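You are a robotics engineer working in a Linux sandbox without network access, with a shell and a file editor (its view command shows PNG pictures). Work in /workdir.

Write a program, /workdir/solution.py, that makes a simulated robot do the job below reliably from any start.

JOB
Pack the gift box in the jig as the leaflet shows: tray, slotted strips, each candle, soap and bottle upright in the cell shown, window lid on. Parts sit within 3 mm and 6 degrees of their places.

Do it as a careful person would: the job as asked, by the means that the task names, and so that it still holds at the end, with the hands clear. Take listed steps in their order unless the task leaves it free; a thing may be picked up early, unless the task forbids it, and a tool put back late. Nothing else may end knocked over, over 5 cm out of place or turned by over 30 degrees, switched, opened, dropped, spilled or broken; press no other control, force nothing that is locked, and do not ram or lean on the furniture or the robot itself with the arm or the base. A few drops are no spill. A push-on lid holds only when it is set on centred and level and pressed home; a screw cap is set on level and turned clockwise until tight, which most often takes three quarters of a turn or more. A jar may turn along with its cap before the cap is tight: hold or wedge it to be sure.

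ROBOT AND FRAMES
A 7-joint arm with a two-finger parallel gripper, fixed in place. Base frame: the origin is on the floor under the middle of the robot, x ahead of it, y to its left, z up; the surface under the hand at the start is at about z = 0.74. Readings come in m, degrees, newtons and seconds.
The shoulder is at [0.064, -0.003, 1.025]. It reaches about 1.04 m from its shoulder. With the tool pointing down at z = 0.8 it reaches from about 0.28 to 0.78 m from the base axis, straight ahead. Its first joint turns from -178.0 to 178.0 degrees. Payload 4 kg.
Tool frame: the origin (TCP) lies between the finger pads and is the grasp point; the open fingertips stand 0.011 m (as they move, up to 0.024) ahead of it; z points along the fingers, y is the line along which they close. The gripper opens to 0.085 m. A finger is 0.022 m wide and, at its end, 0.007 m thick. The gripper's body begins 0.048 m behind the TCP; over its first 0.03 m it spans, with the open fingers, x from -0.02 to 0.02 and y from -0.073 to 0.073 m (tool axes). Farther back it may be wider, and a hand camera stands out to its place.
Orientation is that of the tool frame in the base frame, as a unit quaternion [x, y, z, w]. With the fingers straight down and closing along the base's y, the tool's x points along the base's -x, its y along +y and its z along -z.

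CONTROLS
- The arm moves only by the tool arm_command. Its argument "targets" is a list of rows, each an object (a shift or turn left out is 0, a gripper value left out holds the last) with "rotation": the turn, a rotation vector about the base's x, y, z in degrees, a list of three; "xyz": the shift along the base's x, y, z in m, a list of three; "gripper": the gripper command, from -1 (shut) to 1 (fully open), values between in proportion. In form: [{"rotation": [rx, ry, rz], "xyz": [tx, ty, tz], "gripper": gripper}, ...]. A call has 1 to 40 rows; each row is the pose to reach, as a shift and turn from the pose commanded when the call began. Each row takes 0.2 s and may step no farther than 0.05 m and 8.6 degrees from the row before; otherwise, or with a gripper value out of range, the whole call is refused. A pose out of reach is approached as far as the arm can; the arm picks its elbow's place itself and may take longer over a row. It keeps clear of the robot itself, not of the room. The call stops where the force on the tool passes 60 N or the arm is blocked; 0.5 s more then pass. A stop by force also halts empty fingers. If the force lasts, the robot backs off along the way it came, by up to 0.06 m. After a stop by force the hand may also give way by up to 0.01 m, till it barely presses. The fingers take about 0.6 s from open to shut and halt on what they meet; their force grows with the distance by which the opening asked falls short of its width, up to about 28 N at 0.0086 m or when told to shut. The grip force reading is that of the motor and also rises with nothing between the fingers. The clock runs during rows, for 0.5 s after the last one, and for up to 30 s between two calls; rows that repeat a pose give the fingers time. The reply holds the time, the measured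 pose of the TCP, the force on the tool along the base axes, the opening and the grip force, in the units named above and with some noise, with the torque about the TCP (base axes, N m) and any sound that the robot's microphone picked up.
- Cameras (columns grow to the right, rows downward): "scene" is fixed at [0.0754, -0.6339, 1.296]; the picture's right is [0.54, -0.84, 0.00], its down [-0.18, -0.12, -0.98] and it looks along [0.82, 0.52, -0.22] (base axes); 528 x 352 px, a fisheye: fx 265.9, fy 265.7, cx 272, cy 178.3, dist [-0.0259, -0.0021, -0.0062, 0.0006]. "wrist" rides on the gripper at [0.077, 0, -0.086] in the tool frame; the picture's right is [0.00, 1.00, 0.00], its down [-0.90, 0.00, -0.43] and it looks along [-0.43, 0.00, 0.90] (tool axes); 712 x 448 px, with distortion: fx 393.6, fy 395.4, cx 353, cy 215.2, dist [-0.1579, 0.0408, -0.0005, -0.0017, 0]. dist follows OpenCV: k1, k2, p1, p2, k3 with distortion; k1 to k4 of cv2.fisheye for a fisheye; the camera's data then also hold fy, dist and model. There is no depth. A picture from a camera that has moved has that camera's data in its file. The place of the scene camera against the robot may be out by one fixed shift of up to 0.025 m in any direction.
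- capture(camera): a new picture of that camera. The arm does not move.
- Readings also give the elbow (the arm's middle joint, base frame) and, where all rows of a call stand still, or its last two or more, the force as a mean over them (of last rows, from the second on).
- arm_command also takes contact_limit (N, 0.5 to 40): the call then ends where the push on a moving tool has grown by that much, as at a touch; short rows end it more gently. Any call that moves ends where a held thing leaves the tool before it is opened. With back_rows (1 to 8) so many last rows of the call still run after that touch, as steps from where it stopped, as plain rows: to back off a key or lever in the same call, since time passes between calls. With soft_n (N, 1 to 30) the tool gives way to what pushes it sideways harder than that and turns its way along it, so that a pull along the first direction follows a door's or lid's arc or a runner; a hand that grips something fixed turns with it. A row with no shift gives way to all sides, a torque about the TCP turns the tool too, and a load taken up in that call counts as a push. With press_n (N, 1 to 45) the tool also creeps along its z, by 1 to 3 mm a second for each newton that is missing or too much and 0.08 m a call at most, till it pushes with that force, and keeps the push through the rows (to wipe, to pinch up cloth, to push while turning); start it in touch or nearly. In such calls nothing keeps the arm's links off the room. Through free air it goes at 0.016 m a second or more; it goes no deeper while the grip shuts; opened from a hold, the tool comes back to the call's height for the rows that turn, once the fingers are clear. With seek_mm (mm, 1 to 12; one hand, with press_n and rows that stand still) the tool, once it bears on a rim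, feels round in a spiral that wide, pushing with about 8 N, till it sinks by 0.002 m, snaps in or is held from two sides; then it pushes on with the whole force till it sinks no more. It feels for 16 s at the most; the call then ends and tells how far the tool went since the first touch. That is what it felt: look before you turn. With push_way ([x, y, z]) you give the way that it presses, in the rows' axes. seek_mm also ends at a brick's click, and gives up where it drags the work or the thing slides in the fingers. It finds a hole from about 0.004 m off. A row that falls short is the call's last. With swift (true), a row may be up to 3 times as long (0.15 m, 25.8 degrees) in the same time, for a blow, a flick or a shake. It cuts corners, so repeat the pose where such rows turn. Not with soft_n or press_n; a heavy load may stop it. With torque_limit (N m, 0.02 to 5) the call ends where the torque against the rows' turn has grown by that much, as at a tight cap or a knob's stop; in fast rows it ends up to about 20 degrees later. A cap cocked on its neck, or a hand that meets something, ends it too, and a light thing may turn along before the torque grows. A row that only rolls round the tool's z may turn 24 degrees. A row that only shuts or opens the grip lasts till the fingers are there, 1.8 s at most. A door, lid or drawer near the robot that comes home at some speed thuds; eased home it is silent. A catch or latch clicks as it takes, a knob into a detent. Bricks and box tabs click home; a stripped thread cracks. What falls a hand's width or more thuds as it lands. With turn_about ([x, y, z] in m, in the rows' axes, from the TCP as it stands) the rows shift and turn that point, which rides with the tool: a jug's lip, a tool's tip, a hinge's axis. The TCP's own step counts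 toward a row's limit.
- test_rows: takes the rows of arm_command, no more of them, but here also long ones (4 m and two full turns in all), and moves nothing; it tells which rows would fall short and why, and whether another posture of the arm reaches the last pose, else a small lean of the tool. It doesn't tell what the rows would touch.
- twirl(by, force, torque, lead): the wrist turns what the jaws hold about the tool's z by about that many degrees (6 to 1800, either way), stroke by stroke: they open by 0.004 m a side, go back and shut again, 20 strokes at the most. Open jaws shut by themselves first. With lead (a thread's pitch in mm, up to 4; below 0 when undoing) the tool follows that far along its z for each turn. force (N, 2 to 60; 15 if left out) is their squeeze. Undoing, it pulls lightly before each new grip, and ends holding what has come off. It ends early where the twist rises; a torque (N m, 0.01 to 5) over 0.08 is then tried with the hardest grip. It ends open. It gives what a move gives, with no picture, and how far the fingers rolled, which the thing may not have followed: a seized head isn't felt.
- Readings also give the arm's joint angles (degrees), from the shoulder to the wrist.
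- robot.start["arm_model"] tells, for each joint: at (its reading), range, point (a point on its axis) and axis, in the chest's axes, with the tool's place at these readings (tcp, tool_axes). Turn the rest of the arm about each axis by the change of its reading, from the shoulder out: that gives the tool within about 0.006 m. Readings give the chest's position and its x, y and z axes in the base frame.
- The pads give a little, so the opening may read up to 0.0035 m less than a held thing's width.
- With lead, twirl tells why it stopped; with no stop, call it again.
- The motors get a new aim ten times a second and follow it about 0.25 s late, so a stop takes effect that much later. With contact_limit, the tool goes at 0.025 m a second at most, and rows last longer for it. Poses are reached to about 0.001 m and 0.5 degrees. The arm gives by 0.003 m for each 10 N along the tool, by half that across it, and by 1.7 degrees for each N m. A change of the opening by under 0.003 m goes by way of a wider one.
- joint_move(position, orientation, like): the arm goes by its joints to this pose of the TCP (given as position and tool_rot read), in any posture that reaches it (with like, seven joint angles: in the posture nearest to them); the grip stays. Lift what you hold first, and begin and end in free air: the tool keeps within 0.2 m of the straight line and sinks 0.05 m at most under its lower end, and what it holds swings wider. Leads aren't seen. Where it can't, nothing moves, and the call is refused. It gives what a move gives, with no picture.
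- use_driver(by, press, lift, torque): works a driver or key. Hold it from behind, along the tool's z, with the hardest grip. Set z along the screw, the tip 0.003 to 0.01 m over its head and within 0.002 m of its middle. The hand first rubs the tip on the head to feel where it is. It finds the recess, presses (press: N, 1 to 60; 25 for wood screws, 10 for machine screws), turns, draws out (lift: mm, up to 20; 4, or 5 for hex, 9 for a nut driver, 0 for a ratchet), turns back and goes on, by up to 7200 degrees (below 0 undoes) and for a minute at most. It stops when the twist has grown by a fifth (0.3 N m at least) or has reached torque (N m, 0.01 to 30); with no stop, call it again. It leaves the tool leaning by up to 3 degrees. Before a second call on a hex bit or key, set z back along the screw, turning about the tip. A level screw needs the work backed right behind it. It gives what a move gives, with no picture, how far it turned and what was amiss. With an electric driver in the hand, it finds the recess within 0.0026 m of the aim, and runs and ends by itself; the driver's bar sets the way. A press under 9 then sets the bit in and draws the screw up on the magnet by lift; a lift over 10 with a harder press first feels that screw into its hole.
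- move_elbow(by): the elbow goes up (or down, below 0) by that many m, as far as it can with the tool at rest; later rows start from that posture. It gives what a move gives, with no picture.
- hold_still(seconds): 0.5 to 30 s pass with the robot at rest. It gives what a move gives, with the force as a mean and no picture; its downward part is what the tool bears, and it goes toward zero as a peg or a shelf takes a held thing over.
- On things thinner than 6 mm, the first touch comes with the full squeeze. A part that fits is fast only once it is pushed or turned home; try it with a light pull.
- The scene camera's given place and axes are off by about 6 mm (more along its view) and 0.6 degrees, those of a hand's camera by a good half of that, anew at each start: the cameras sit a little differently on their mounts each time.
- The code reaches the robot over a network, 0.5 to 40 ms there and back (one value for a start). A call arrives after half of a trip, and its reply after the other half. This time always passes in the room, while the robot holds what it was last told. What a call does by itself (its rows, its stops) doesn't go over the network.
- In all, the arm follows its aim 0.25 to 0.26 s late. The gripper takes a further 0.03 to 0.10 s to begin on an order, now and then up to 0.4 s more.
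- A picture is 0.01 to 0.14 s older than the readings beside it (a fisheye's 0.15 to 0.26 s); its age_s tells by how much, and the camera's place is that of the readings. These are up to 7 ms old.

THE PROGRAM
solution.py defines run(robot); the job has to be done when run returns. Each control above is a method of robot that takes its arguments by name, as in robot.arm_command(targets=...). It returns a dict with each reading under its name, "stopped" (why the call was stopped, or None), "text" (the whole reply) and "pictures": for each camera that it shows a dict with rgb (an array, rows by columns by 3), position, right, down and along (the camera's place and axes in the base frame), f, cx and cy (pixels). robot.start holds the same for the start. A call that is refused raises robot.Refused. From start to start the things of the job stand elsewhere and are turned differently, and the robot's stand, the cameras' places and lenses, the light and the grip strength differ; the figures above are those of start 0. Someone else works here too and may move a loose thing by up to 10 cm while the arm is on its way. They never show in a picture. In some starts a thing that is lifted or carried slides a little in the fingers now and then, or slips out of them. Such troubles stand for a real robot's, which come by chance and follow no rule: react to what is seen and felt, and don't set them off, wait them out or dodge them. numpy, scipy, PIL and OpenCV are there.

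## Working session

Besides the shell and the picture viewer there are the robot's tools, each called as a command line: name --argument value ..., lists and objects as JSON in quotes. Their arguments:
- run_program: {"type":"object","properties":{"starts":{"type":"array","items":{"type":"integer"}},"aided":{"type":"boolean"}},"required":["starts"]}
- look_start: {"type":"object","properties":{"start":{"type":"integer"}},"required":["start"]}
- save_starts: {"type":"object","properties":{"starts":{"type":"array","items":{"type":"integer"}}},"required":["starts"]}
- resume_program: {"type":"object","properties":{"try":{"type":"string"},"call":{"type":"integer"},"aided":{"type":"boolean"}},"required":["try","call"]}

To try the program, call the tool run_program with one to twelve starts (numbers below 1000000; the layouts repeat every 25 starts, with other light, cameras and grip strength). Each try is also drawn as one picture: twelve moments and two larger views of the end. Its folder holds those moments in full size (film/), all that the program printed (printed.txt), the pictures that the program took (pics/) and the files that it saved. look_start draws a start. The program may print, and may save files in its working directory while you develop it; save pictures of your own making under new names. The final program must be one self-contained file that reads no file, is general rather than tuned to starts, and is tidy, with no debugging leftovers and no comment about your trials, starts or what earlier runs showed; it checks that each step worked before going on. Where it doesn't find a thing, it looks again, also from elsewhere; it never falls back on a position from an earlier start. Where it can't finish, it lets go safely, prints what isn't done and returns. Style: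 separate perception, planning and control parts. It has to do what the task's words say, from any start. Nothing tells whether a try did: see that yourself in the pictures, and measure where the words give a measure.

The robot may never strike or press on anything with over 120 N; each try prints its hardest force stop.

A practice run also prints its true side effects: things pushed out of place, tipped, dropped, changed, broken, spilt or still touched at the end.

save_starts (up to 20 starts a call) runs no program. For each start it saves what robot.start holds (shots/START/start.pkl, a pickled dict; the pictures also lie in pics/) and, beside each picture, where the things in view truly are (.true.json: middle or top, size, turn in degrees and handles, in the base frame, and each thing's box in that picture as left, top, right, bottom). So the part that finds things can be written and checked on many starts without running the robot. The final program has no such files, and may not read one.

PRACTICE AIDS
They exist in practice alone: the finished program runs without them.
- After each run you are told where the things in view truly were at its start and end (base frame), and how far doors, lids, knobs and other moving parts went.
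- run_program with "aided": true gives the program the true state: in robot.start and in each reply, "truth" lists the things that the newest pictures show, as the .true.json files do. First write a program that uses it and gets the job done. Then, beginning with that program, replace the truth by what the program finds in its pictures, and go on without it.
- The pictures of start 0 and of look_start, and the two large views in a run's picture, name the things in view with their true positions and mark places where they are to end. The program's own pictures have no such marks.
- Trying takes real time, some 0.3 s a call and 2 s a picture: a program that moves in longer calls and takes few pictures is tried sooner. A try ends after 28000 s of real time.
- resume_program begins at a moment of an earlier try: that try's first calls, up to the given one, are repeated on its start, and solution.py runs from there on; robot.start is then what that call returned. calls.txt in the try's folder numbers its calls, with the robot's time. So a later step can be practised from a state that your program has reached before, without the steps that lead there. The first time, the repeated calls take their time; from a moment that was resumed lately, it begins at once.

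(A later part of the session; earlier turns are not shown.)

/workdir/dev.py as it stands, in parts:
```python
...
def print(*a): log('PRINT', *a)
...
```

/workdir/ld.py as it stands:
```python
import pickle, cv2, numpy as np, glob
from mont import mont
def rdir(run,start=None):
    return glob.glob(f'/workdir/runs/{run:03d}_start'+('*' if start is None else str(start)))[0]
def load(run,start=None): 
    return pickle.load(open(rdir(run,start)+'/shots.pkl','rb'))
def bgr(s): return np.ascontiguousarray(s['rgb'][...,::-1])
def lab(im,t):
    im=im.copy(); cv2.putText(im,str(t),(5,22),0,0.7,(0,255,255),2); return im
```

```bash
cd /workdir; cat src/50_job.py
```

```text
# ======================================================================================
# The job
# ======================================================================================

ATTEMPTS = 6
DIP, DIP_ANGLE, DIP_GAP = 10 * MM, {"long": 6.0, "short": 10.0}, {"long": 1.0 * MM, "short": 1.8 * MM}


class Job:
    """Keeps what is known about the bench, and packs the box step by step."""

    def __init__(self, robot):
        self.hand = Hand(robot)
        self.jig = self.plan = self.layout = self.tray = self.lid = None
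        self.strips, self.goods, self.packed = [], [], []
        self.held = self.in_hand = self.grip = None

    # ---- getting about

    def obstacles(self, but=None):
        parts = [part for part in [self.tray, self.lid] + self.strips + self.goods + self.packed if part not in (None, but, self.held)]
        return furniture(self.jig, self.plan) + [solid for part in parts for solid in solids(part)]

    def travel(self, goal, opening=None, but=None):
        points = hand_skin(max(opening or 0, self.hand.opening))
        if self.held:
            points = np.concatenate([points, place(self.in_hand, part_skin(self.held.kind))])
        self.hand.move(route(self.hand.aim, goal, points, self.obstacles(but)), opening)

    def view(self, target, distance, **way):
        self.travel(viewpoint(target, distance, self.obstacles(), **way), WIDE_OPEN)
        return self.hand.look()

    def view_bench(self, x, y, distance, **way):
        return self.view(place(self.jig, (x, y, 0)), distance, **way)

    # ---- looking round

    def survey(self):
        self.locate_jig()
        self.read_leaflet()
        self.locate_rack_and_lid()
        self.locate_tray_and_goods()

    def locate_jig(self):
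        for azimuth in (30, 0, 60, 15, 45):
            self.hand.swing_to(from_polar((azimuth, 0.58, 1.15, 0, -25, 0)))
            pictures = [self.hand.look()]
            self.jig = find_jig(pictures)
            if self.jig is None:
                continue
            pictures += [self.view_bench(0, 0, 0.36, spin=spin, pitch=pitch) for spin, pitch in ((80, 12), (0, -25), (-80, 12))]
            fit = calibrate_on_jig(self.jig, pictures)
            if fit.support > 0.5:
                self.jig = fit.pose
                return
        raise Trouble("the jig was not found")

    def read_leaflet(self):
        for x, distance, spin in ((0.11, 0.29, -80), (0.06, 0.30, -50), (0.16, 0.27, -100), (0.1, 0.36, 0)):
            pictures = [self.view(place(self.jig, (x, 0.23, 0.025)), distance, spin=spin, pitch=-15, lean=30)]
            self.plan = find_plan(pictures, self.jig)
            self.layout = self.plan is not None and read_plan(pictures, self.plan)
            if self.layout:
                return
        raise Trouble("the leaflet could not be read")

    def locate_rack_and_lid(self):
        for shift in (0.0, 0.05, -0.05):
            pictures = [self.view_bench(-0.33, y + shift, distance) for y, distance in ((0.17, 0.45), (-0.06, 0.33))]
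            rack, lid = find_rack(pictures, self.jig), find_lid(pictures, place(self.jig, (-0.33, 0.15, 0)), 0.25)
            if rack and lid:
                self.strips, self.lid = [Part(kind, pose) for kind, pose in zip(RACK, rack)], Part("lid", lid.pose)
                return
        raise Trouble("the strips or the lid were not found")

    def locate_tray_and_goods(self):
        pictures = []
        for shift in (0.0, 0.06, -0.06):
            for x, y in ((0.04, -0.07), (0.14, 0.12), (0.38, 0.10), (0.36, -0.07)):
                pictures.append(self.view_bench(x + shift, y - shift / 2, 0.44))
            tray = find_tray(pictures, place(self.jig, (0.3, 0.1, 0)), 0.3)
            self.goods = find_goods(pictures, place(self.jig, (0.18, -0.02, 0)), 0.45)
            if (tray or self.tray) and len(self.goods) >= len(self.layout) - len(self.packed):
                break
        if not (tray or self.tray):
            raise Trouble("the tray was not found")
        self.tray = self.tray or Part("tray", tray.pose)

    def spot(self, part):
        """Look for a part from where the hand is. Returns whether it is still about where it was."""
        pose = refit(part, [self.hand.look()])
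        if pose is None:
            self.seek(part)
            return False
        before = Part(part.kind, part.pose)
        part.pose = min(likenesses(Part(part.kind, pose)), key=lambda like: apart(like, before.pose)[1])
        shift, swing = apart(part.pose, before.pose)
        return shift < 12 * MM and swing < 15

    # ---- taking and letting go

    def pick(self, part, goal):
        for _ in range(ATTEMPTS):
            grip, pose = choose_grip(part, goal, self.obstacles(but=part), self.hand.aim)
            if grip is None:
                raise Trouble(f"there is no way to grasp the {part.kind}")
            part.pose = pose
            self.travel(raised(pose @ grip.tool, HOVER), grip.approach)
            if self.spot(part):
                break
        else:
            raise Trouble(f"the {part.kind} could not be approached")
        tool = part.pose @ grip.tool
        self.hand.go(raised(tool, 0.028))
        if self.hand.feel(tool, 4.0) > 5 * MM:
            raise Trouble(f"the fingers met something on their way to the {part.kind}")
        self.hand.settle(tool, 2.0 * MM)
        slip = local(tool, self.hand.pose[:3, 3]) * (1, 0, 1)
        self.hand.grip(0.0)
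        self.held, self.in_hand, self.grip = part, shifted(inverse(grip.tool), -slip), grip
        if not self.holding():
            raise Trouble(f"the fingers missed the {part.kind}")

    def holding(self):
        return self.held is not None and 0.55 * self.grip.width < self.hand.opening < self.grip.approach - 3 * MM

    def inspect(self):
        """See how the held part sits between the fingers."""
        self.held.pose = self.hand.pose @ self.in_hand
        pose = refit_held(self.held, self.hand.look())
        if pose is None:
            raise Trouble(f"the {self.held.kind} is not in the hand")
        self.held.pose, self.in_hand = pose, inverse(self.hand.pose) @ pose

    def carrying(self, pose):
        """The pose of the tool that brings the held part to a pose."""
        return pose @ inverse(self.in_hand)

    def carry(self, goal):
        """Bring the held part over its goal. Returns the likeness of the goal that it is to take."""
        _, goal = easiest(Part(self.held.kind, goal), inverse(self.in_hand), self.grip.release, self.obstacles(), self.hand.aim, strict=False)
        if goal is None:
            raise Trouble(f"the hand cannot bring the {self.held.kind} to its place")
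        self.travel(self.carrying(raised(goal, HOVER)))
        self.inspect()
        return goal

    def release(self):
        self.hand.grip(self.grip.release)
        self.held.pose, self.held = self.hand.pose @ self.in_hand, None
        self.hand.go(raised(self.hand.aim, HOVER))

    def recover(self):
        """After a mishap, get the hand back into free air."""
        hand = self.hand
        if not self.holding():
            if self.held:
                self.held = None
                hand.grip(self.grip.approach)
        else:
            hand.feel(raised(hand.aim, 0.04), 15.0, soft_n=1.0)
        hand.aim = hand.pose
        hand.go(raised(hand.aim, max(0.0, CRUISE_HEIGHT + 0.04 - hand.aim[2, 3])))

    def persist(self, step, *arguments):
        for _ in range(ATTEMPTS):
            try:
                return step(*arguments)
            except Trouble as trouble:
                print(f"Trying again: {trouble}.")
                self.recover()
        raise Trouble("too many attempts")

    # ---- the steps

    def pack_tray(self):
        if not self.held:
            self.pick(self.tray, self.jig)
        self.lower_onto(self.carry(self.jig), BLOCK_HEIGHT, 5.0)
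        self.release()
        self.measure_tray()

    def lower_onto(self, goal, entry, force):
        """Lower the held part into a close fit that begins `entry` above its goal."""
        hand, above = self.hand, self.carrying(raised(goal, entry + 4 * MM))
        for _ in range(ATTEMPTS):
            hand.go(above)
            hand.settle(above, 0.8 * MM)
            if hand.feel(self.carrying(raised(goal, entry - 7 * MM)), 2.0, step=6 * MM) < 3 * MM and not hand.stopped:
                hand.feel(self.carrying(raised(goal, -4 * MM)), force, step=6 * MM, soft_n=1.0)
                return
        raise Trouble(f"the {self.held.kind} does not go in")

    def measure_tray(self):
        pose = refit(self.tray, [self.view_bench(0, 0, 0.26, spin=polar(self.hand.aim)[3])])
        if pose is None:
            raise Trouble("the tray was not seen")
        self.tray.pose = min(likenesses(Part("tray", pose)), key=lambda pose: apart(pose, self.jig)[1])

    def pack_strip(self, strip, seat):
        if not self.held:
            self.pick(strip, self.tray.pose @ seat)
        else:
            self.measure_tray_from_here()
        goal = self.carry(self.tray.pose @ seat)
        self.slot_in(goal)
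        self.release()
        self.measure_tray()

    def measure_tray_from_here(self):
        self.spot(self.tray)

    def slot_in(self, goal):
        """Dip one end of the held strip, keep it against the wall, lower the other end and push both home."""
        hand, kind, along, across = self.hand, self.held.kind, goal[:3, 0], goal[:3, 1]
        end, angle = X * STRIP_LENGTH[kind] / 2, DIP_ANGLE[kind]
        for gap in DIP_GAP[kind] + np.array([0, 0.8, 1.6]) * MM:
            on_rim = shifted(goal, Z * (TRAY_HEIGHT - TRAY_FLOOR) - along * gap)
            tipped = swung(on_rim, place(on_rim, end), across * angle)
            above, dipped = (self.carrying(tipped @ frame(Z * height)) for height in (4 * MM, -DIP))
            hand.go(above)
            hand.settle(above)
            if hand.feel(dipped, 3.0, step=7 * MM) < 3 * MM:
                break
        else:
            raise Trouble("the strip's first end missed its place")
        wiggle = (0, 0, 1.5, 3, 1.5, 0, -1.5, -3, -1.5, 0) if kind == "long" else (0, 0, 0)
        hand.press([shifted(hand.aim, across * side * MM) for side in wiggle], along, 2.0)
        rim = place(hand.aim @ self.in_hand, end + Z * DIP)
        hand.press([swung(hand.aim, rim, -across * angle * share) for share in np.linspace(0.1, 1, 7)], along, 2.0)
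        if abs(hand.moment @ across) > 0.25:
            raise Trouble("the strip's second end missed its place")
        hand.go(shifted(hand.aim, -along * 1.6 * MM))
        self.push_home(self.carrying(goal)[2, 3], 12.0)

    def push_home(self, height, force):
        """Push down, giving way sideways, for as long as that gets the tool nearer to a height."""
        hand, before = self.hand, np.inf
        while hand.pose[2, 3] > height + 2.5 * MM:
            if hand.pose[2, 3] > before - MM:
                raise Trouble(f"the {self.held.kind} did not go down")
            before = hand.pose[2, 3]
            hand.feel(raised(hand.aim, height - hand.aim[2, 3] - 4 * MM), force, soft_n=1.0)

    def pack_good(self, kind, seat):
        goal = blend(self.tray.pose, self.jig, 0.4) @ seat
        if not self.held:
            good = min((g for g in self.goods if g.kind == kind), key=lambda g: norm(g.middle - goal[:3, 3]))
            self.pick(good, goal)
        good = self.held
        goal = self.carry(goal)
        self.set_down(goal)
        self.release()
        pose = refit_in_cell(Part(kind, goal), [self.hand.look()])
        self.goods.remove(good)
        self.packed.append(good)

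    def set_down(self, goal):
        hand, tool = self.hand, self.carrying(goal)
        hand.go(raised(tool, TRAY_HEIGHT + 4 * MM))
        if hand.feel(raised(tool, 4 * MM), 4.0, step=10 * MM) > 4 * MM:
            raise Trouble("it met something")
        for _ in range(3):
            hand.settle(raised(tool, 3.5 * MM), 1.2 * MM)
            hand.feel(raised(tool, -3 * MM), 2.0, step=7 * MM)
            if norm(hand.pose[:2, 3] - tool[:2, 3]) < 1.4 * MM:
                break

    def seek(self, part):
        if part.kind not in GOOD_HEIGHT:
            raise RuntimeError(f"the {part.kind} was not found")
        tray = self.tray
        self.locate_tray_and_goods()
        self.tray = tray
        self.goods = [good for good in self.goods if outside(*local(tray.pose, good.middle)[:2], TRAY_HALF) > 0]
        raise Trouble("look again")


def run(robot):
    job = Job(robot)
    job.survey()
    job.persist(job.pack_tray)
    for index, y in ((4, 0.5), (3, -0.5)):
        job.persist(job.pack_strip, job.strips[index], frame((0, y * CELL, TRAY_FLOOR)))
    for index, x in ((0, -1), (1, 0), (2, 1)):
        job.persist(job.pack_strip, job.strips[index], flat((x * CELL, 0, TRAY_FLOOR), 90))
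    for cell, kind in job.layout.items():
        job.persist(job.pack_good, kind, frame(cell_centre(*cell) + Z * TRAY_FLOOR))
```

```bash
cd /workdir; cat dev.py; echo ------; cat build.py; echo ------; cat res.py; echo -----; cat ed.py; echo -----; cat dv.py; echo ----; cat mock.py; echo ---; cat lg.sh tr.sh; ls; ls exp; ls runs | tail -20; du -sh runs; df -h . | tail -1
```

```text
import pickle as _pk, time as _tm, traceback as _tb, sys as _sys
np.set_printoptions(precision=4, suppress=True, linewidth=200)
_LOG, _SHOTS, _T0 = [], [], _tm.time()
def ps(T): return 'None' if T is None else f'{(T[:3,3]*1000).round(1)} yaw {bearing(T[:3,0]):.2f} lean {turn_vector(T[:3,:3]@turn(Z*-bearing(T[:3,0])))[:2].round(2)}'
def log(*a):
    _LOG.append(__import__('re').sub(r'\[ +', '[', __import__('re').sub(r'(?<=\S) +', ' ', ' '.join(map(str, a)))))
    with open('log.txt', 'a') as f: f.write(_LOG[-1] + '\n')
def _stack():
    return '>'.join(f.name for f in _tb.extract_stack() if f.name in _NAMES)
_call0, _N = Hand._call, [0]
def _call(self, control, **k):
    r = _call0(self, control, **k); _N[0] += 1
    if control == 'capture':
        c = dict(r['pictures']['wrist']); T = camera_pose(c) @ self.tool_in_camera; c.update(tag=_stack(), tp=T[:3,3], tR=T[:3,:3], w=self.opening, truth=r.get('truth'), call=_N[0], mount=self.camera.mount.copy())
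        _SHOTS.append(c); log(f'#{_N[0]} PIC {len(_SHOTS)-1} {_stack()}')
    else:
        e = ''
        if control == 'arm_command':
            row = k['targets'][-1]; want = frame(self.aim[:3,3] + row['xyz'], turn(row['rotation']) @ self.aim[:3,:3])
            e = f'n{len(k["targets"])} e{(local(want,self.pose[:3,3])*1000).round(1)} {apart(self.pose,want)[1]:.2f}'
        log(f'#{_N[0]} t{r["time"]:.0f} {_stack()} {e} p{(self.pose[:3,3]*1000).round(1)} F{(self.force@self.pose[:3,:3]).round(1)} M{(self.moment@self.pose[:3,:3]).round(2)} w{self.opening*1000:.1f} q3 {self.joints[2]:.0f}', ('STOP ' + str(self.stopped).replace('the force on the tool changed by as much as was asked; the commanded pose now lies on the row\'s line, as far along as the tool got','touch')) if self.stopped else '', [l for l in r['text'].split('\n') if 'sound' in l or 'hear' in l] or '')
    return r
Hand._call = _call
_NAMES = {n for c in (Job, Hand) for n in vars(c)} - {'persist', '_call', 'follow', 'move', 'look', 'view_bench', 'survey', 'view', 'go'}
_fit0 = fit_edges
_FITS = []
def fit_edges(guess, outline, pictures, reach, slack, calibrate=False):
    f = _fit0(guess, outline, pictures, reach, slack, calibrate); _FITS.append(f); return f
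def _wrap(name):
    f0 = globals()[name]
    def f(part, *a, **k):
        n = len(_FITS); r = f0(part, *a, **k)
        d = '' if r is None else f'moved {(local(part.pose, r[:3,3])*1000).round(1)} {turn_vector(part.pose[:3,:3].T@r[:3,:3]).round(1)}'
        _SHOTS[-1].setdefault('fits', []).append((part.kind, part.pose.copy(), r))
        log('   ', name, part.kind, ps(r if r is None or _JOB[0].jig is None else inverse(_JOB[0].jig) @ r), d, [(round(x.support, 2), x.count) for x in _FITS[n:]]); return r
    globals()[name] = f
for _n in ('refit', 'refit_held', 'refit_in_cell'): _wrap(_n)
_init0, _JOB = Job.__init__, []
def _init(self, robot): _init0(self, robot); _JOB.append(self)
Job.__init__ = _init
_tinit = Trouble.__init__
def _trouble(self, *a): _tinit(self, *a); log('TROUBLE', *a, _stack())
_print = print
def print(*a): log('PRINT', *a)
Trouble.__init__ = _trouble
def _state():
    j = _JOB[0]
    pk = lambda p: None if p is None else (p.kind, p.pose)
    return dict(jig=j.jig, plan=j.plan, layout=j.layout, tray=pk(j.tray), lid=pk(j.lid), strips=[pk(p) for p in j.strips], goods=[pk(p) for p in j.goods], packed=[pk(p) for p in j.packed], mount=j.hand.camera.mount, cast=j.hand.camera.cast)
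def checkpoint(name):
    _pk.dump(dict(_state(), call=_N[0]), open(f'state_{name}.pkl', 'wb')); log('CHECKPOINT', name, _N[0], 'real', round(_tm.time() - _T0))
def restore(job, s):
    un = lambda p: None if p is None else Part(p[0], np.array(p[1]))
    job.jig, job.plan, job.layout = np.array(s['jig']), np.array(s['plan']), s['layout']
    job.tray, job.lid, job.strips, job.goods = un(s['tray']), un(s['lid']), [un(p) for p in s['strips']], [un(p) for p in s['goods']]
    job.packed = [un(p) for p in s.get('packed', [])]
    job.hand.camera.mount, job.hand.camera.cast = np.array(s['mount']), np.array(s['cast'])
def _mark(name):
    f0 = getattr(Job, name)
    def f(self, *a, **k):
        r = f0(self, *a, **k); checkpoint(f'{name}{_N[0]}'); return r
    setattr(Job, name, f)
for _n in vars(Job).copy():
    if _n == 'survey' or _n.startswith('pack_'): _mark(_n)
_main = run
def run(robot):
    try: _main(robot)
    except Exception: log(_tb.format_exc()); _print(_tb.format_exc()[-130:])
    finally:
        _pk.dump(_SHOTS, open('shots.pkl', 'wb'))
        if _JOB: checkpoint('end')
------
import glob,sys
def core(): return ''.join(open(f).read() for f in sorted(glob.glob('/workdir/src/[0-9]*.py'))).rstrip()+'\n'
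if __name__=='__main__':
    s=core(); open('/workdir/core.py','w').write(s)
    if len(sys.argv)>1:
        open('/workdir/solution.py','w').write(s+''.join('\n\n'+open(f).read() for f in sys.argv[1:] if f!='final'))
------
"res.py RUN START CHECKPOINTNAME body.py : body defines go(job)"
import sys,glob,pickle,numpy as np,build
run,start,name,body=sys.argv[1:5]
f=sorted(glob.glob(f'runs/{int(run):03d}_start{start}/state_{name}*.pkl'))[0]; s=pickle.load(open(f,'rb'))
def L(x):
    if isinstance(x,np.ndarray): return x.tolist()
    if isinstance(x,dict): return {k:L(v) for k,v in x.items()}
    if isinstance(x,(list,tuple)): return [L(v) for v in x]
    return x
src=build.core()+'\n\n'+open('dev.py').read()+'\n'+open(body).read()+f'''
_STATE={L(s)!r}
class _R:
    def __init__(s,r):
        s._r=r; s.start=dict(r.arm_command(targets=[{{}}])); s.start['pictures']=r.capture(camera='wrist')['pictures']
    def __getattr__(s,n): return getattr(s._r,n)
def _main(robot):
    job=Job(_R(robot)); restore(job,_STATE); _N[0]=_STATE['call']+2; go(job)
'''
open('solution.py','w').write(src); compile(src,'s','exec'); print('try',f.split('/')[1],'call',s['call'])
-----
def sub(f,*pairs):
    s=open(f).read()
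    for a,b in zip(pairs[::2],pairs[1::2]):
        assert a in s,(f,a)
        s=s.replace(a,b)
    open(f,'w').write(s)
def between(f,a,b,new):
    s=open(f).read(); i=s.index(a); j=len(s) if b is None else s.index(b,i+1); open(f,'w').write(s[:i]+new+s[j:])
H,P,T,G,K,L,C,J=['/workdir/src/'+n for n in ('00_head.py','10_picture.py','20_things.py','25_goods.py','27_parts.py','30_planning.py','40_control.py','50_job.py')]
-----
import build,os,pickle,time
open('/workdir/core.py','w').write(build.core())
from core import *
import core
from data import *
np.set_printoptions(precision=4,suppress=True,linewidth=170)
def pics(S,cam=None):
    cam=cam or Camera(); out=[]
    for s in S:
        p=Picture(s,cam,frame(s['tp'],s['tR']),s['w']); p.tag=s['tag']; out.append(p)
    return out
def show(p,items=(),sc=1,mask=False,gain=1.3):
    im=cv2.resize(np.clip(p.rgb[...,::-1]*gain,0,255).astype(np.uint8),None,fx=sc,fy=sc,interpolation=cv2.INTER_CUBIC)
    if mask:
        cs,_=cv2.findContours(cv2.resize(p.free.astype(np.uint8),None,fx=sc,fy=sc,interpolation=0),cv2.RETR_LIST,cv2.CHAIN_APPROX_SIMPLE); cv2.drawContours(im,cs,-1,(255,255,0))
    for pose,outline in items:
        for e in outline(local(pose,p.eye)):
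            if not len(e.points): continue
            for u,v in p.project(place(pose,e.points)):
                if 0<=u<712 and 0<=v<448: cv2.circle(im,(int(((u+.5)*sc-.5)*16),int(((v+.5)*sc-.5)*16)),14,(0,255,255) if e.look=='bright' else (255,255,0),-1,cv2.LINE_AA,4)
    return im
def crop(im,p,X,r,sc=1):
    u,v=(p.project(np.array(X))*sc).astype(int); r=int(r*sc)
    return cv2.getRectSubPix(im,(2*r,2*r),(float(u),float(v)))
def scene(k):
    P=pics(survey(k)); f=f'/workdir/v/cal{k}.pkl'
    if os.path.exists(f): P[0].camera.mount,jig=pickle.load(open(f,'rb'))
    else:
        jig=calibrate_on_jig(find_jig(P[:1]),[p for p in P if p.tag in('first','jig')]).pose; pickle.dump((P[0].camera.mount,jig),open(f,'wb'))
    return P,jig
def ps(T): return f'{T[:3,3].round(4)} yaw {bearing(T[:3,0]):.2f} tilt {tilt(T):.2f}'
def dimfit(cases,deform,names,reach=0.002,pslack=None,prior=0.002):
    "cases: (pose,outline,pictures); deform(own,d)"
    n=len(names); N=np.eye(n)/prior**2; g=np.zeros(n); med=[]
    for pose,outline,P in cases:
        M=[(p,match_edges(p,pose,outline(local(pose,p.eye)),reach)) for p in P]; M=[(p,x) for p,x in M if x]
        if not M: continue
        def res(v):
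            T=nudged(pose,v[:6]); return np.concatenate([((p.project(place(T,deform(own,v[6:])))-px)*nn).sum(1)[ok] for p,(own,px,nn,ok) in M])
        v=np.zeros(6+n); r=res(v); J=np.column_stack([(res(v+1e-6*e)-r)/1e-6 for e in np.eye(6+n)]); w=1/(1+(r/0.8)**2)
        A=J.T@(J*w[:,None]); b=J.T@(w*r); A[:6,:6]+=np.diag(1/(pslack if pslack is not None else slack(5,5,5,3,3,3))**2); Ai=np.linalg.inv(A[:6,:6])
        N+=A[6:,6:]-A[6:,:6]@Ai@A[:6,6:]; g+=b[6:]-A[6:,:6]@Ai@b[:6]; med.append(np.median(np.abs(r)))
    C=np.linalg.inv(N); d=-C@g
    print(' '.join(f'{a} {x*1e3:+.2f}±{e*1e3:.2f}' for a,x,e in zip(names,d,np.sqrt(np.diag(C)))),'med',np.median(med).round(2)); return d
def sheet(run,idx,start=None,cols=2,sc=1.0,out='v/a.png',draw=True):
    S=load(run,start); ims=[]
    for i in idx:
        s=S[i]; cam=Camera(); cam.mount=s['mount']; p=Picture(s,cam,frame(s['tp'],s['tR']),s['w'])
        it=[(r if r is not None else g,outline_of(k)) for k,g,r in s.get('fits',[])] if draw else []
        ims.append(lab(show(p,it),f'{i} {s["tag"]}'))
    mont(ims,out,cols,sc)
def state(run,name='end',start=None): return pickle.load(open(glob.glob(rdir(run,start)+f'/state_{name}*.pkl')[0],'rb'))
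----
"kinematic mock: checks planning and code paths, with perception replaced by the surveyed poses"
import build,sys,pickle,types,time
src=build.core(); open('core.py','w').write(src)
import core
from core import *
import dv
def world(k):
    import os
    f=f'v/world{k}.pkl'
    if not os.path.exists(f):
        P,jig=dv.scene(k); alias={'left':'lid','mid':'goods','right':'goods','side':'goods'}; tag=lambda *t:[p for p in P if alias.get(p.tag,p.tag) in t]
        W=dict(jig=jig,plan=find_plan(tag('leaf'),jig),rack=find_rack(tag('strips','lid'),jig),lid=find_lid(tag('lid','strips'),place(jig,(-.33,.15,0)),.25).pose,
               tray=find_tray(tag('goods'),place(jig,(.3,.1,0)),.3).pose,goods=[(g.kind,g.pose) for g in find_goods(tag('goods'),place(jig,(.18,-.02,0)),.45)])
        W['layout']=read_plan(tag('leaf'),W['plan']); pickle.dump(W,open(f,'wb'))
    return pickle.load(open(f,'rb'))
if __name__=='__main__':
    for k in range(25):
        W=world(k); L=local(W['jig'],W['lid'][:3,3]); o=W['lid'][:3,3]-SHOULDER
        print(k,len(W['goods']),W['layout'] is not None,W['rack'] is not None,'lid r',norm(o[:2]).round(3),'rel yaw',round(wrap(bearing(W['lid'][:3,0])-bearing(o),180)),'in jig',L.round(3),round(wrap(bearing(W['lid'][:3,0])-bearing(W['jig'][:3,0]),180)),'tilt',tilt(W['lid']).round(1),'robot',local(W['jig'],SHOULDER)[:2].round(2))
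---
#!/bin/bash
# lg.sh RUN START FROMPATTERN N EXCLUDE
sed -n "/$3/,\$p" /workdir/runs/$1_start$2/log.txt | grep -v "${5:-ZZZ}" | grep -v 'PRINT\|CHECKP' | sed 's/pack_[a-z]*>//; s/ q3 [-0-9]*//; s/; the commanded.*//; s/^#//; s/stopped in row/row/; s/ t[0-9]* / /' | cut -c1-170 | head -${4:-60}
#!/bin/bash
# troubles of a run
for d in /workdir/runs/$1_start*; do echo "== ${d##*/}: $(grep -h 'TROUBLE\|Error' $d/log.txt | grep -v 'raise ' | sed 's/TROUBLE //; s/pack_//g; s/; the commanded.*one//' | cut -c1-${2:-90} | uniq -c | sed 's/^ *//' | head -${3:-8} | tr '\n' '|')"; done
base0.py
build.py
core.py
data.py
dev.py
dv.py
ed.py
exp
fitjig.py
geo.py
kin.py
ld.py
lg.sh
mock.py
mont.py
pics
res.py
runs
settle_stats.py
shots
solution.py
src
start0
t.py
t1.py
tg.py
tr.py
tr.sh
v
x5.npy
arm.py
base1.py
bow.py
slot.py
survey2.py
012_start1
013_start1
014_start1
015_start1
016_start1
016_start4
017_start1
018_start16
019_start1
019_start15
019_start4
019_start7
020_start26
020_start27
020_start28
020_start29
020_start30
020_start31
020_start32
020_start33
1.2G	runs
/dev/vda        252G  2.7G   79G   4% /
```

View /workdir/start0/pics/000_scene.png

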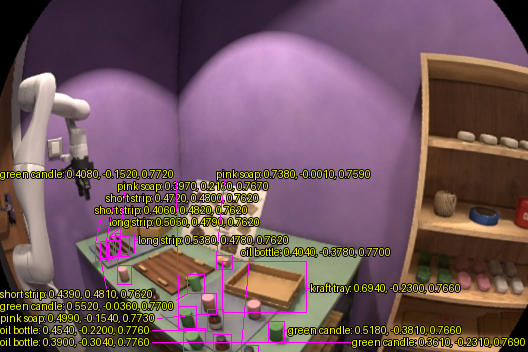

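View /workdir/runs/020_start31/film.png

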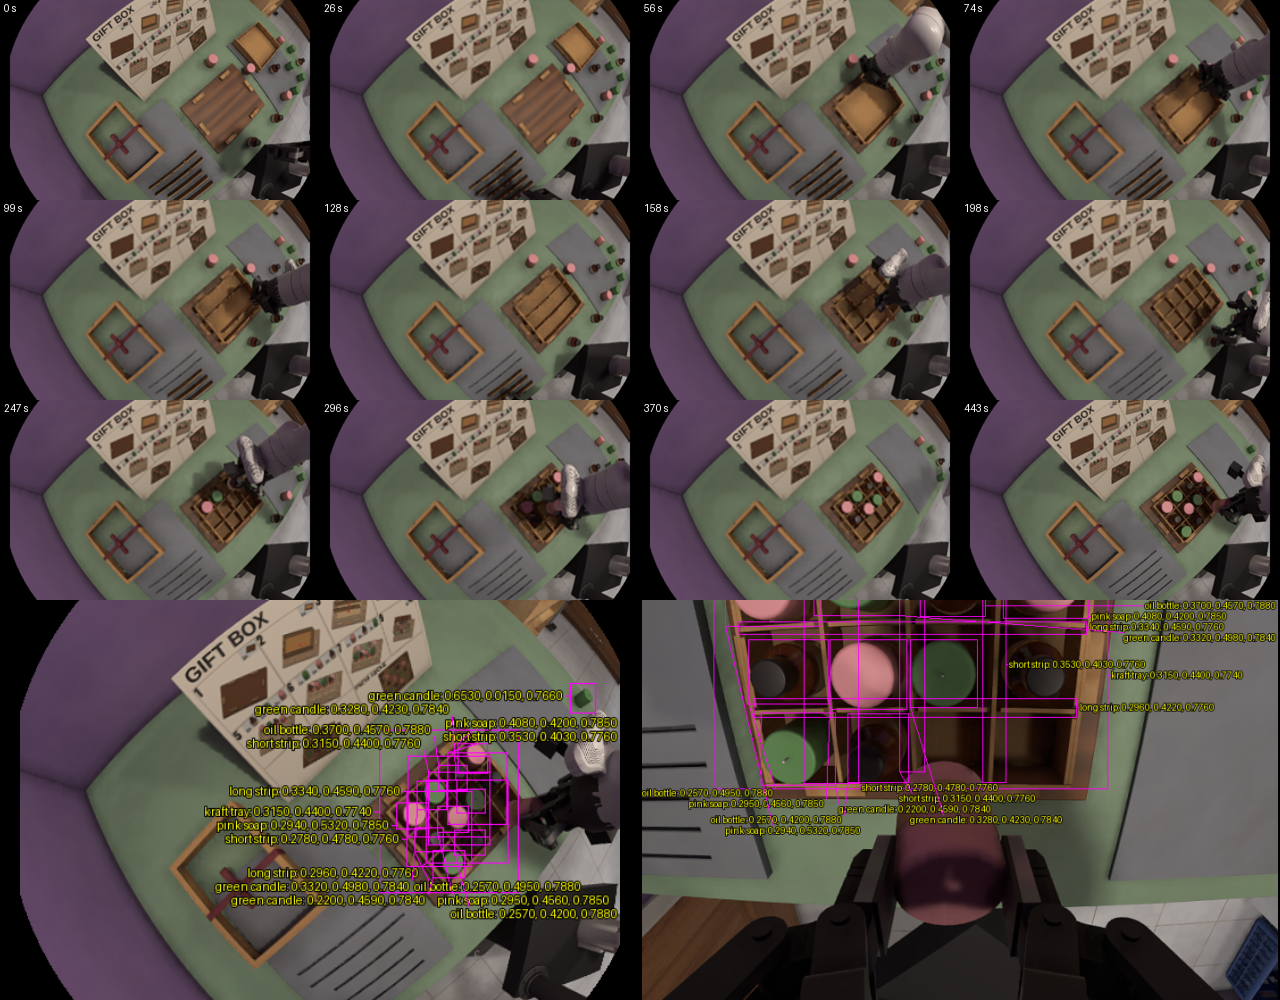

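```bash
cd /workdir; cat data.py; cat > t.py <<'E'
from dv import *
S=load(20,31)
for i,s in enumerate(S[:14]): print(i,s['tag'])
im=np.asarray(S[4]['rgb'])[...,::-1]
cv2.imwrite('v/a.png',cv2.resize(np.clip(im*1.3,0,255).astype(np.uint8),None,fx=2,fy=2,interpolation=cv2.INTER_CUBIC))
E
python3 t.py; python3 mock.py
```

```text
from ld import *
import os
def survey(k):
    if k==0: return load(10,25)
    if k in(3,5): return load(8,k)
    return load(9 if k<15 else 10,k)
def truth(S):
    T={}
    for s in S:
        for t in s['truth']: T[(t['name'],tuple(t['centre']))]=t
    return list(T.values())
0 locate_jig
1 locate_jig
2 locate_jig
3 locate_jig
4 read_leaflet
5 locate_rack_and_lid
6 locate_rack_and_lid
7 locate_tray_and_goods
8 locate_tray_and_goods
9 locate_tray_and_goods
10 locate_tray_and_goods
11 pack_tray>pick>spot
12 pack_tray>carry>inspect
13 pack_tray>measure_tray
0 11 True True lid r 0.849 rel yaw 80 in jig [-0.4    0.139 -0.006] 29 tilt 4.9 robot [ 0.14 -0.52]
1 12 True True lid r 0.842 rel yaw 50 in jig [-0.347  0.132 -0.004] -1 tilt 4.2 robot [ 0.19 -0.52]
2 12 True True lid r 0.866 rel yaw 51 in jig [-0.329  0.078 -0.001] -3 tilt 0.5 robot [ 0.19 -0.62]
3 11 True True lid r 0.715 rel yaw 50 in jig [-0.311  0.076 -0.002] -2 tilt 0.2 robot [ 0.13 -0.49]
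4 12 True True lid r 0.823 rel yaw 89 in jig [-0.366  0.121 -0.002] 36 tilt 0.1 robot [ 0.13 -0.54]
5 11 True True lid r 0.793 rel yaw 51 in jig [-0.303  0.079 -0.002] -6 tilt 0.3 robot [ 0.13 -0.59]
6 12 True True lid r 0.795 rel yaw -34 in jig [-0.364  0.136 -0.004] -85 tilt 3.8 robot [ 0.13 -0.49]
7 12 True True lid r 0.898 rel yaw 72 in jig [-0.379  0.133 -0.005] 25 tilt 4.5 robot [ 0.24 -0.52]
8 12 True True lid r 0.796 rel yaw 53 in jig [-0.326  0.079 -0.002] 3 tilt 0.3 robot [ 0.18 -0.54]
9 12 True True lid r 0.847 rel yaw 80 in jig [-0.396  0.127 -0.006] 28 tilt 4.0 robot [ 0.13 -0.54]
10 12 True True lid r 0.839 rel yaw -50 in jig [-0.382  0.164 -0.005] 74 tilt 3.7 robot [ 0.08 -0.54]
11 12 True True lid r 0.787 rel yaw 48 in jig [-0.275  0.079 -0.002] -1 tilt 0.4 robot [ 0.24 -0.52]
12 12 True True lid r 0.862 rel yaw 53 in jig [-0.311  0.072 -0.001] -2 tilt 0.2 robot [ 0.18 -0.64]
13 12 True True lid r 0.885 rel yaw 4 in jig [-0.388  0.132 -0.001] -51 tilt 0.2 robot [ 0.13 -0.59]
14 12 True True lid r 0.863 rel yaw -40 in jig [-0.331  0.12  -0.002] 87 tilt 0.2 robot [ 0.19 -0.57]
15 12 True True lid r 0.945 rel yaw 18 in jig [-0.369  0.157 -0.003] -32 tilt 4.3 robot [ 0.24 -0.57]
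16 12 True True lid r 0.684 rel yaw 62 in jig [-0.309  0.076 -0.002] 6 tilt 0.3 robot [ 0.08 -0.49]
17 12 True True lid r 0.857 rel yaw 46 in jig [-0.384  0.108 -0.003] -3 tilt 4.0 robot [ 0.18 -0.54]
18 11 True True lid r 0.84 rel yaw -37 in jig [-0.391  0.136 -0.005] -88 tilt 4.0 robot [ 0.14 -0.52]
19 12 True True lid r 0.861 rel yaw 65 in jig [-0.374  0.111 -0.003] 11 tilt 4.4 robot [ 0.13 -0.59]
20 12 True True lid r 0.766 rel yaw 50 in jig [-0.342  0.08  -0.002] -1 tilt 0.2 robot [ 0.14 -0.52]
21 12 True True lid r 0.804 rel yaw 80 in jig [-0.424  0.14  -0.005] 29 tilt 3.9 robot [ 0.08 -0.49]
22 12 True True lid r 0.918 rel yaw 38 in jig [-0.412  0.077 -0.002] -3 tilt 0.3 robot [ 0.29 -0.52]
23 12 True True lid r 0.885 rel yaw -41 in jig [-0.376  0.17  -0.002] -87 tilt 0.0 robot [ 0.24 -0.47]
24 12 True True lid r 0.871 rel yaw 38 in jig [-0.401  0.103 -0.002] -14 tilt 0.3 robot [ 0.13 -0.59]
```

View /workdir/v/a.png

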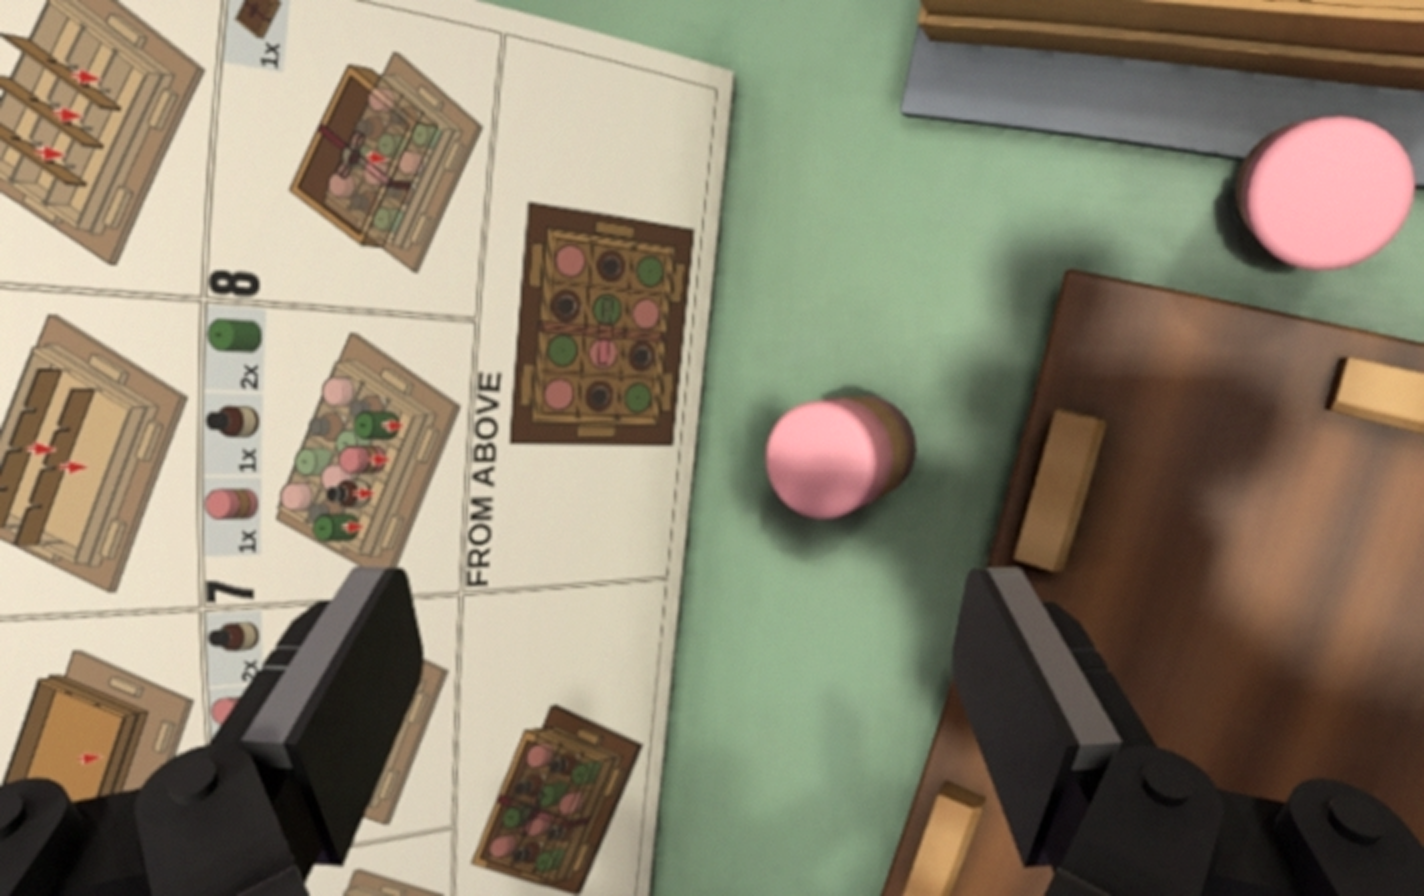

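```bash
cd /workdir; ./tr.sh 020 80 5; ls runs/020_start26/*.pkl runs/020_start31/*.pkl | xargs -n1 basename | tr '\n' ' '; grep -n 'TROUBLE' runs/020_start26/log.txt | head -3
```

```text
== 020_start26: 4 the short did not go down strip>slot_in>push_home|2 the short is not in the hand strip>carry>inspect|1 too many attempts |
== 020_start27: 6 there is no way to grasp the long strip>pick|1 too many attempts |
== 020_start28: 6 there is no way to grasp the long strip>pick|1 too many attempts |
== 020_start29: 6 the long did not go down strip>slot_in>push_home|1 too many attempts |
== 020_start30: 6 there is no way to grasp the long strip>pick|1 too many attempts |
== 020_start31: 1 the candle is not in the hand good>carry>inspect|1 the fingers missed the bottle good>pick|1 look again good>pick>spot>seek|6 the soap is not in the hand good>carry>inspect|1 too many attempts |
== 020_start32: 1 a move ended early (stopped in row 7: the held thing left the tool) strip>carry>|3 there is no place to look from strip>measure_tray|1 the strip's first end missed its place strip>slot_in|1 RuntimeError: the tray was not found|
== 020_start33: 6 there is no way to grasp the long strip>pick|1 too many attempts |
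shots.pkl state_end.pkl state_pack_strip56.pkl state_pack_strip77.pkl state_pack_tray39.pkl state_survey22.pkl shots.pkl state_end.pkl state_pack_good163.pkl state_pack_good181.pkl state_pack_good194.pkl state_pack_good207.pkl state_pack_good221.pkl state_pack_good235.pkl state_pack_good249.pkl state_pack_good283.pkl state_pack_good296.pkl state_pack_good309.pkl state_pack_strip110.pkl state_pack_strip130.pkl state_pack_strip149.pkl state_pack_strip64.pkl state_pack_strip87.pkl state_pack_tray45.pkl state_survey22.pkl 107:TROUBLE the short did not go down pack_strip>slot_in>push_home
127:TROUBLE the short did not go down pack_strip>slot_in>push_home
147:TROUBLE the short did not go down pack_strip>slot_in>push_home
```

```bash
cd /workdir; n=$(grep -n 'TROUBLE' runs/020_start26/log.txt | head -1 | cut -d: -f1); sed -n "$((n-48)),$((n+2))p" runs/020_start26/log.txt | sed 's/pack_[a-z]*>//; s/ q3 [-0-9]*//; s/; the commanded.*//; s/^#//' | cut -c1-175
```

```text
52 t80 slot_in>push_home>feel n7 e[1.7 0.6 -3.3] 0.28 p[605.7 228.4 797.5] F[-0.4 -1.9 -5.8] M[0.06 -0.24 0.14] w3.2 
53 t83 release>grip n1 e[1.7 0.6 -3.2] 0.23 p[605.7 228.4 797.4] F[0.1 0.3 -0.4] M[0. 0. -0.03] w14.2 
54 t84 release n4 e[1.8 1.1 0.2] 0.23 p[606.2 228.8 869. ] F[-0.3 0.1 -0.5] M[0.01 0.01 -0.02] w14.2 
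55 t86 measure_tray>travel n5 e[0.7 0.1 -0.8] 0.39 p[575.4 117.7 906.5] F[-0.6 -1.3 -0. ] M[-0.02 0.01 -0.03] w85.1 
56 PIC 16 measure_tray
    refit tray [-1.4 1. 0.1] yaw 0.09 lean [0.13 -0.19] moved [-2. 0.2 0. ] [-0.1 -0. -0.1] [(0.0, 0), (0.96, 144), (0.55, 124), (0.64, 144)]
CHECKPOINT pack_strip56 56 real 126
57 t89 pick>travel n12 e[2.2 2. 0.4] 0.43 p[500.3 524.1 857.5] F[0.1 -0.2 0.4] M[-0.01 -0.03 0.01] w18.4 
58 PIC 17 pick>spot
    refit long [-295.9 -77.9 -10.3] yaw -178.37 lean [0.23 -0.1 ] moved [-0.4 -0.4 0.1] [0.1 0.1 -0.1] [(0.92, 145)]
59 t90 pick n3 e[1.1 1.1 0.3] 0.54 p[500. 522.7 810.7] F[-0. 0.1 0.7] M[0.01 -0.02 0. ] w18.4 
60 t92 pick>feel n6 e[1.3 1.1 0.3] 0.54 p[500. 522.9 782.7] F[0.1 1.2 -0.4] M[-0.02 -0.01 -0.01] w18.4 
61 t92 pick>settle n1 e[-0.4 -0.6 -0.7] 0.17 p[498.6 521.4 783.6] F[-0.7 -0.1 0.5] M[-0.02 0.02 0.03] w18.4 
62 t93 pick>grip n1 e[0.1 0.2 -0.2] 0.11 p[498.8 521.5 783.8] F[-0.2 -1. -0.8] M[-0.04 0.01 0.03] w2.8 
63 t96 carry>travel n13 e[-0. 0.9 1.5] 0.33 p[553.4 226.9 871.4] F[0.2 -0.7 -0.7] M[-0. 0.03 0.01] w2.8 
64 PIC 18 carry>inspect
    refit_held long [-1.7 -24.3 77.7] yaw -179.64 lean [0.12 -0.32] moved [0.4 -0.1 0. ] [0. 0. -0.] [(0.79, 42), (0.79, 42)]
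65 t97 slot_in n2 e[0.5 1.4 0.5] 0.20 p[554.5 229.7 844.7] F[-0.7 -0.2 0.3] M[0.01 -0.03 -0.02] w2.8 
66 t98 slot_in>settle n1 e[0.4 -0.2 -0.9] 0.42 p[553.1 229.8 846. ] F[0.3 -0.1 -0.4] M[0.03 -0.02 -0. ] w2.8 
67 t99 slot_in>settle n1 e[-0.2 0.2 1.2] 0.56 p[553.3 229. 844.2] F[0.5 0.2 -0.8] M[0.02 0.02 0.01] w2.8 
68 t100 slot_in>settle n1 e[0.3 -0. -0.5] 0.27 p[553.1 229.5 845.5] F[-0.1 0.4 -0.7] M[0. -0.02 0.03] w2.8 
69 t101 slot_in>feel n3 e[-0.2 -1.1 0.3] 0.22 p[552. 227.5 831. ] F[0.4 -0.8 -0. ] M[0.03 0. -0.01] w2.8 
70 t103 slot_in>press n10 e[4.7 -0.6 -0.2] 0.27 p[552.5 232.4 831. ] F[-1.2 0.5 0.3] M[-0.04 -0.07 0.07] w2.8 
71 t105 slot_in>press n7 e[0.9 -0.3 -0.3] 0.26 p[552.2 229.7 824.2] F[-3. -0.8 -0.8] M[0.04 -0.21 0.03] w2.8 
72 t106 slot_in n1 e[-0.1 -0.8 0.4] 0.18 p[551.4 228. 823.8] F[-1.8 0.9 0.4] M[-0.03 -0.1 0.04] w2.8 
73 t108 slot_in>push_home>feel n7 e[-0.3 0. -3.5] 0.27 p[552.2 227.8 797.7] F[-1.5 -1.2 -7.1] M[0.02 -0.1 0.04] w2.8 
74 t109 release>grip n1 e[-0.2 -0.1 -3.5] 0.34 p[552.1 227.9 797.7] F[0.2 -0.1 -0.1] M[-0.02 -0.01 -0. ] w14.0 
75 t110 release n4 e[-0.4 -0.2 -1.4] 0.36 p[552. 227.7 870.6] F[-0.9 0.5 0.4] M[0.02 0. -0.01] w14.0 
76 t112 measure_tray>travel n5 e[0.2 -0.9 -1.1] 0.70 p[571.3 117.4 906.6] F[-1. 0.3 0.3] M[0.03 -0. 0. ] w85.1 
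77 PIC 19 measure_tray
    refit tray [-1.3 1. -0.4] yaw 0.06 lean [0.22 -0.16] moved [0.1 0. -0.6] [0.1 0. -0. ] [(0.01, 1), (0.93, 141), (0.61, 142), (0.61, 142)]
CHECKPOINT pack_strip77 77 real 168
78 t115 pick>travel n12 e[-0.2 0.4 1. ] 0.41 p[400.9 488.9 857.2] F[-0.7 0.5 -0.2] M[0.03 0.01 -0. ] w18.0 
79 PIC 20 pick>spot
    refit short [-293.9 -177.4 -10.2] yaw -178.37 lean [-0.41 -0. ] moved [0.8 -0.3 -0. ] [0. -0. -0.1] [(0.74, 87)]
80 t116 pick n3 e[-1. -0.7 0.9] 0.55 p[400.1 488.9 810.3] F[-0.1 -0.4 -0.3] M[0.02 0.01 -0.01] w18.0 
81 t118 pick>feel n6 e[0.1 0.4 0.4] 0.43 p[401.1 490. 782.8] F[0.1 -0.3 -0.6] M[-0.01 0.01 -0.03] w18.0 
82 t119 pick>grip n1 e[-0. 0. 0.1] 0.00 p[401.1 490. 782.7] F[-0.6 -0. 0.1] M[0. -0. -0.02] w2.9 
83 t123 carry>travel n18 e[-0.4 0.2 -1.3] 0.34 p[588.1 240.9 872.7] F[0.1 -0. 0.9] M[-0.01 -0.01 0.02] w2.9 
84 PIC 21 carry>inspect
    refit_held short [-53.6 1. 79.7] yaw 89.89 lean [0.46 -0.2 ] moved [0.3 -0.5 -0. ] [0.1 0. -0.3] [(0.84, 42), (0.82, 42)]
85 t124 slot_in n3 e[-0.6 -0.3 -0.5] 0.15 p[593.8 240.4 848.2] F[0.5 0.4 0.1] M[0.05 0. 0.01] w2.9 
86 t126 slot_in>feel n3 e[0.2 0.1 -1.9] 0.26 p[592.4 240. 835.7] F[0.6 -0.3 -2. ] M[-0.02 -0. -0.01] w2.9 STOP stopped in row 3: touch 
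87 t127 slot_in>press n3 e[1.8 0.3 0.2] 0.20 p[594.1 239.7 835.2] F[-0.4 -0.4 0.8] M[0.02 -0.02 0.03] w2.9 
88 t129 slot_in>press n7 e[3.7 0.1 -0.5] 0.60 p[591.8 239.6 824.2] F[-2.6 0.8 -0.5] M[-0.01 -0.08 0.04] w2.9 
89 t129 slot_in n1 e[0.9 -0.1 0.2] 0.11 p[591.1 239.7 824. ] F[-0.4 0.4 -0.2] M[0. -0.07 0.02] w2.9 
90 t131 slot_in>push_home>feel n7 e[-1.3 -0.1 -20.8] 0.26 p[589. 239.8 813.1] F[-0.4 0.2 0.4] M[0.03 0.01 -0.01] w2.9 STOP stopped in row 5: touch 
91 t132 slot_in>push_home>feel n5 e[0.1 0. -20.5] 0.23 p[589.1 239.9 812.8] F[-0.4 0.2 -0.3] M[-0.01 -0.04 -0.01] w2.9 STOP stopped in row 4: touch 
TROUBLE the short did not go down slot_in>push_home
PRINT Trying again: the short did not go down.
92 t134 recover>feel n9 e[0.5 -0.6 -0.1] 0.11 p[589.6 240.5 852.9] F[0.2 -0.4 -0.1] M[-0.01 0.01 0. ] w2.9 
```

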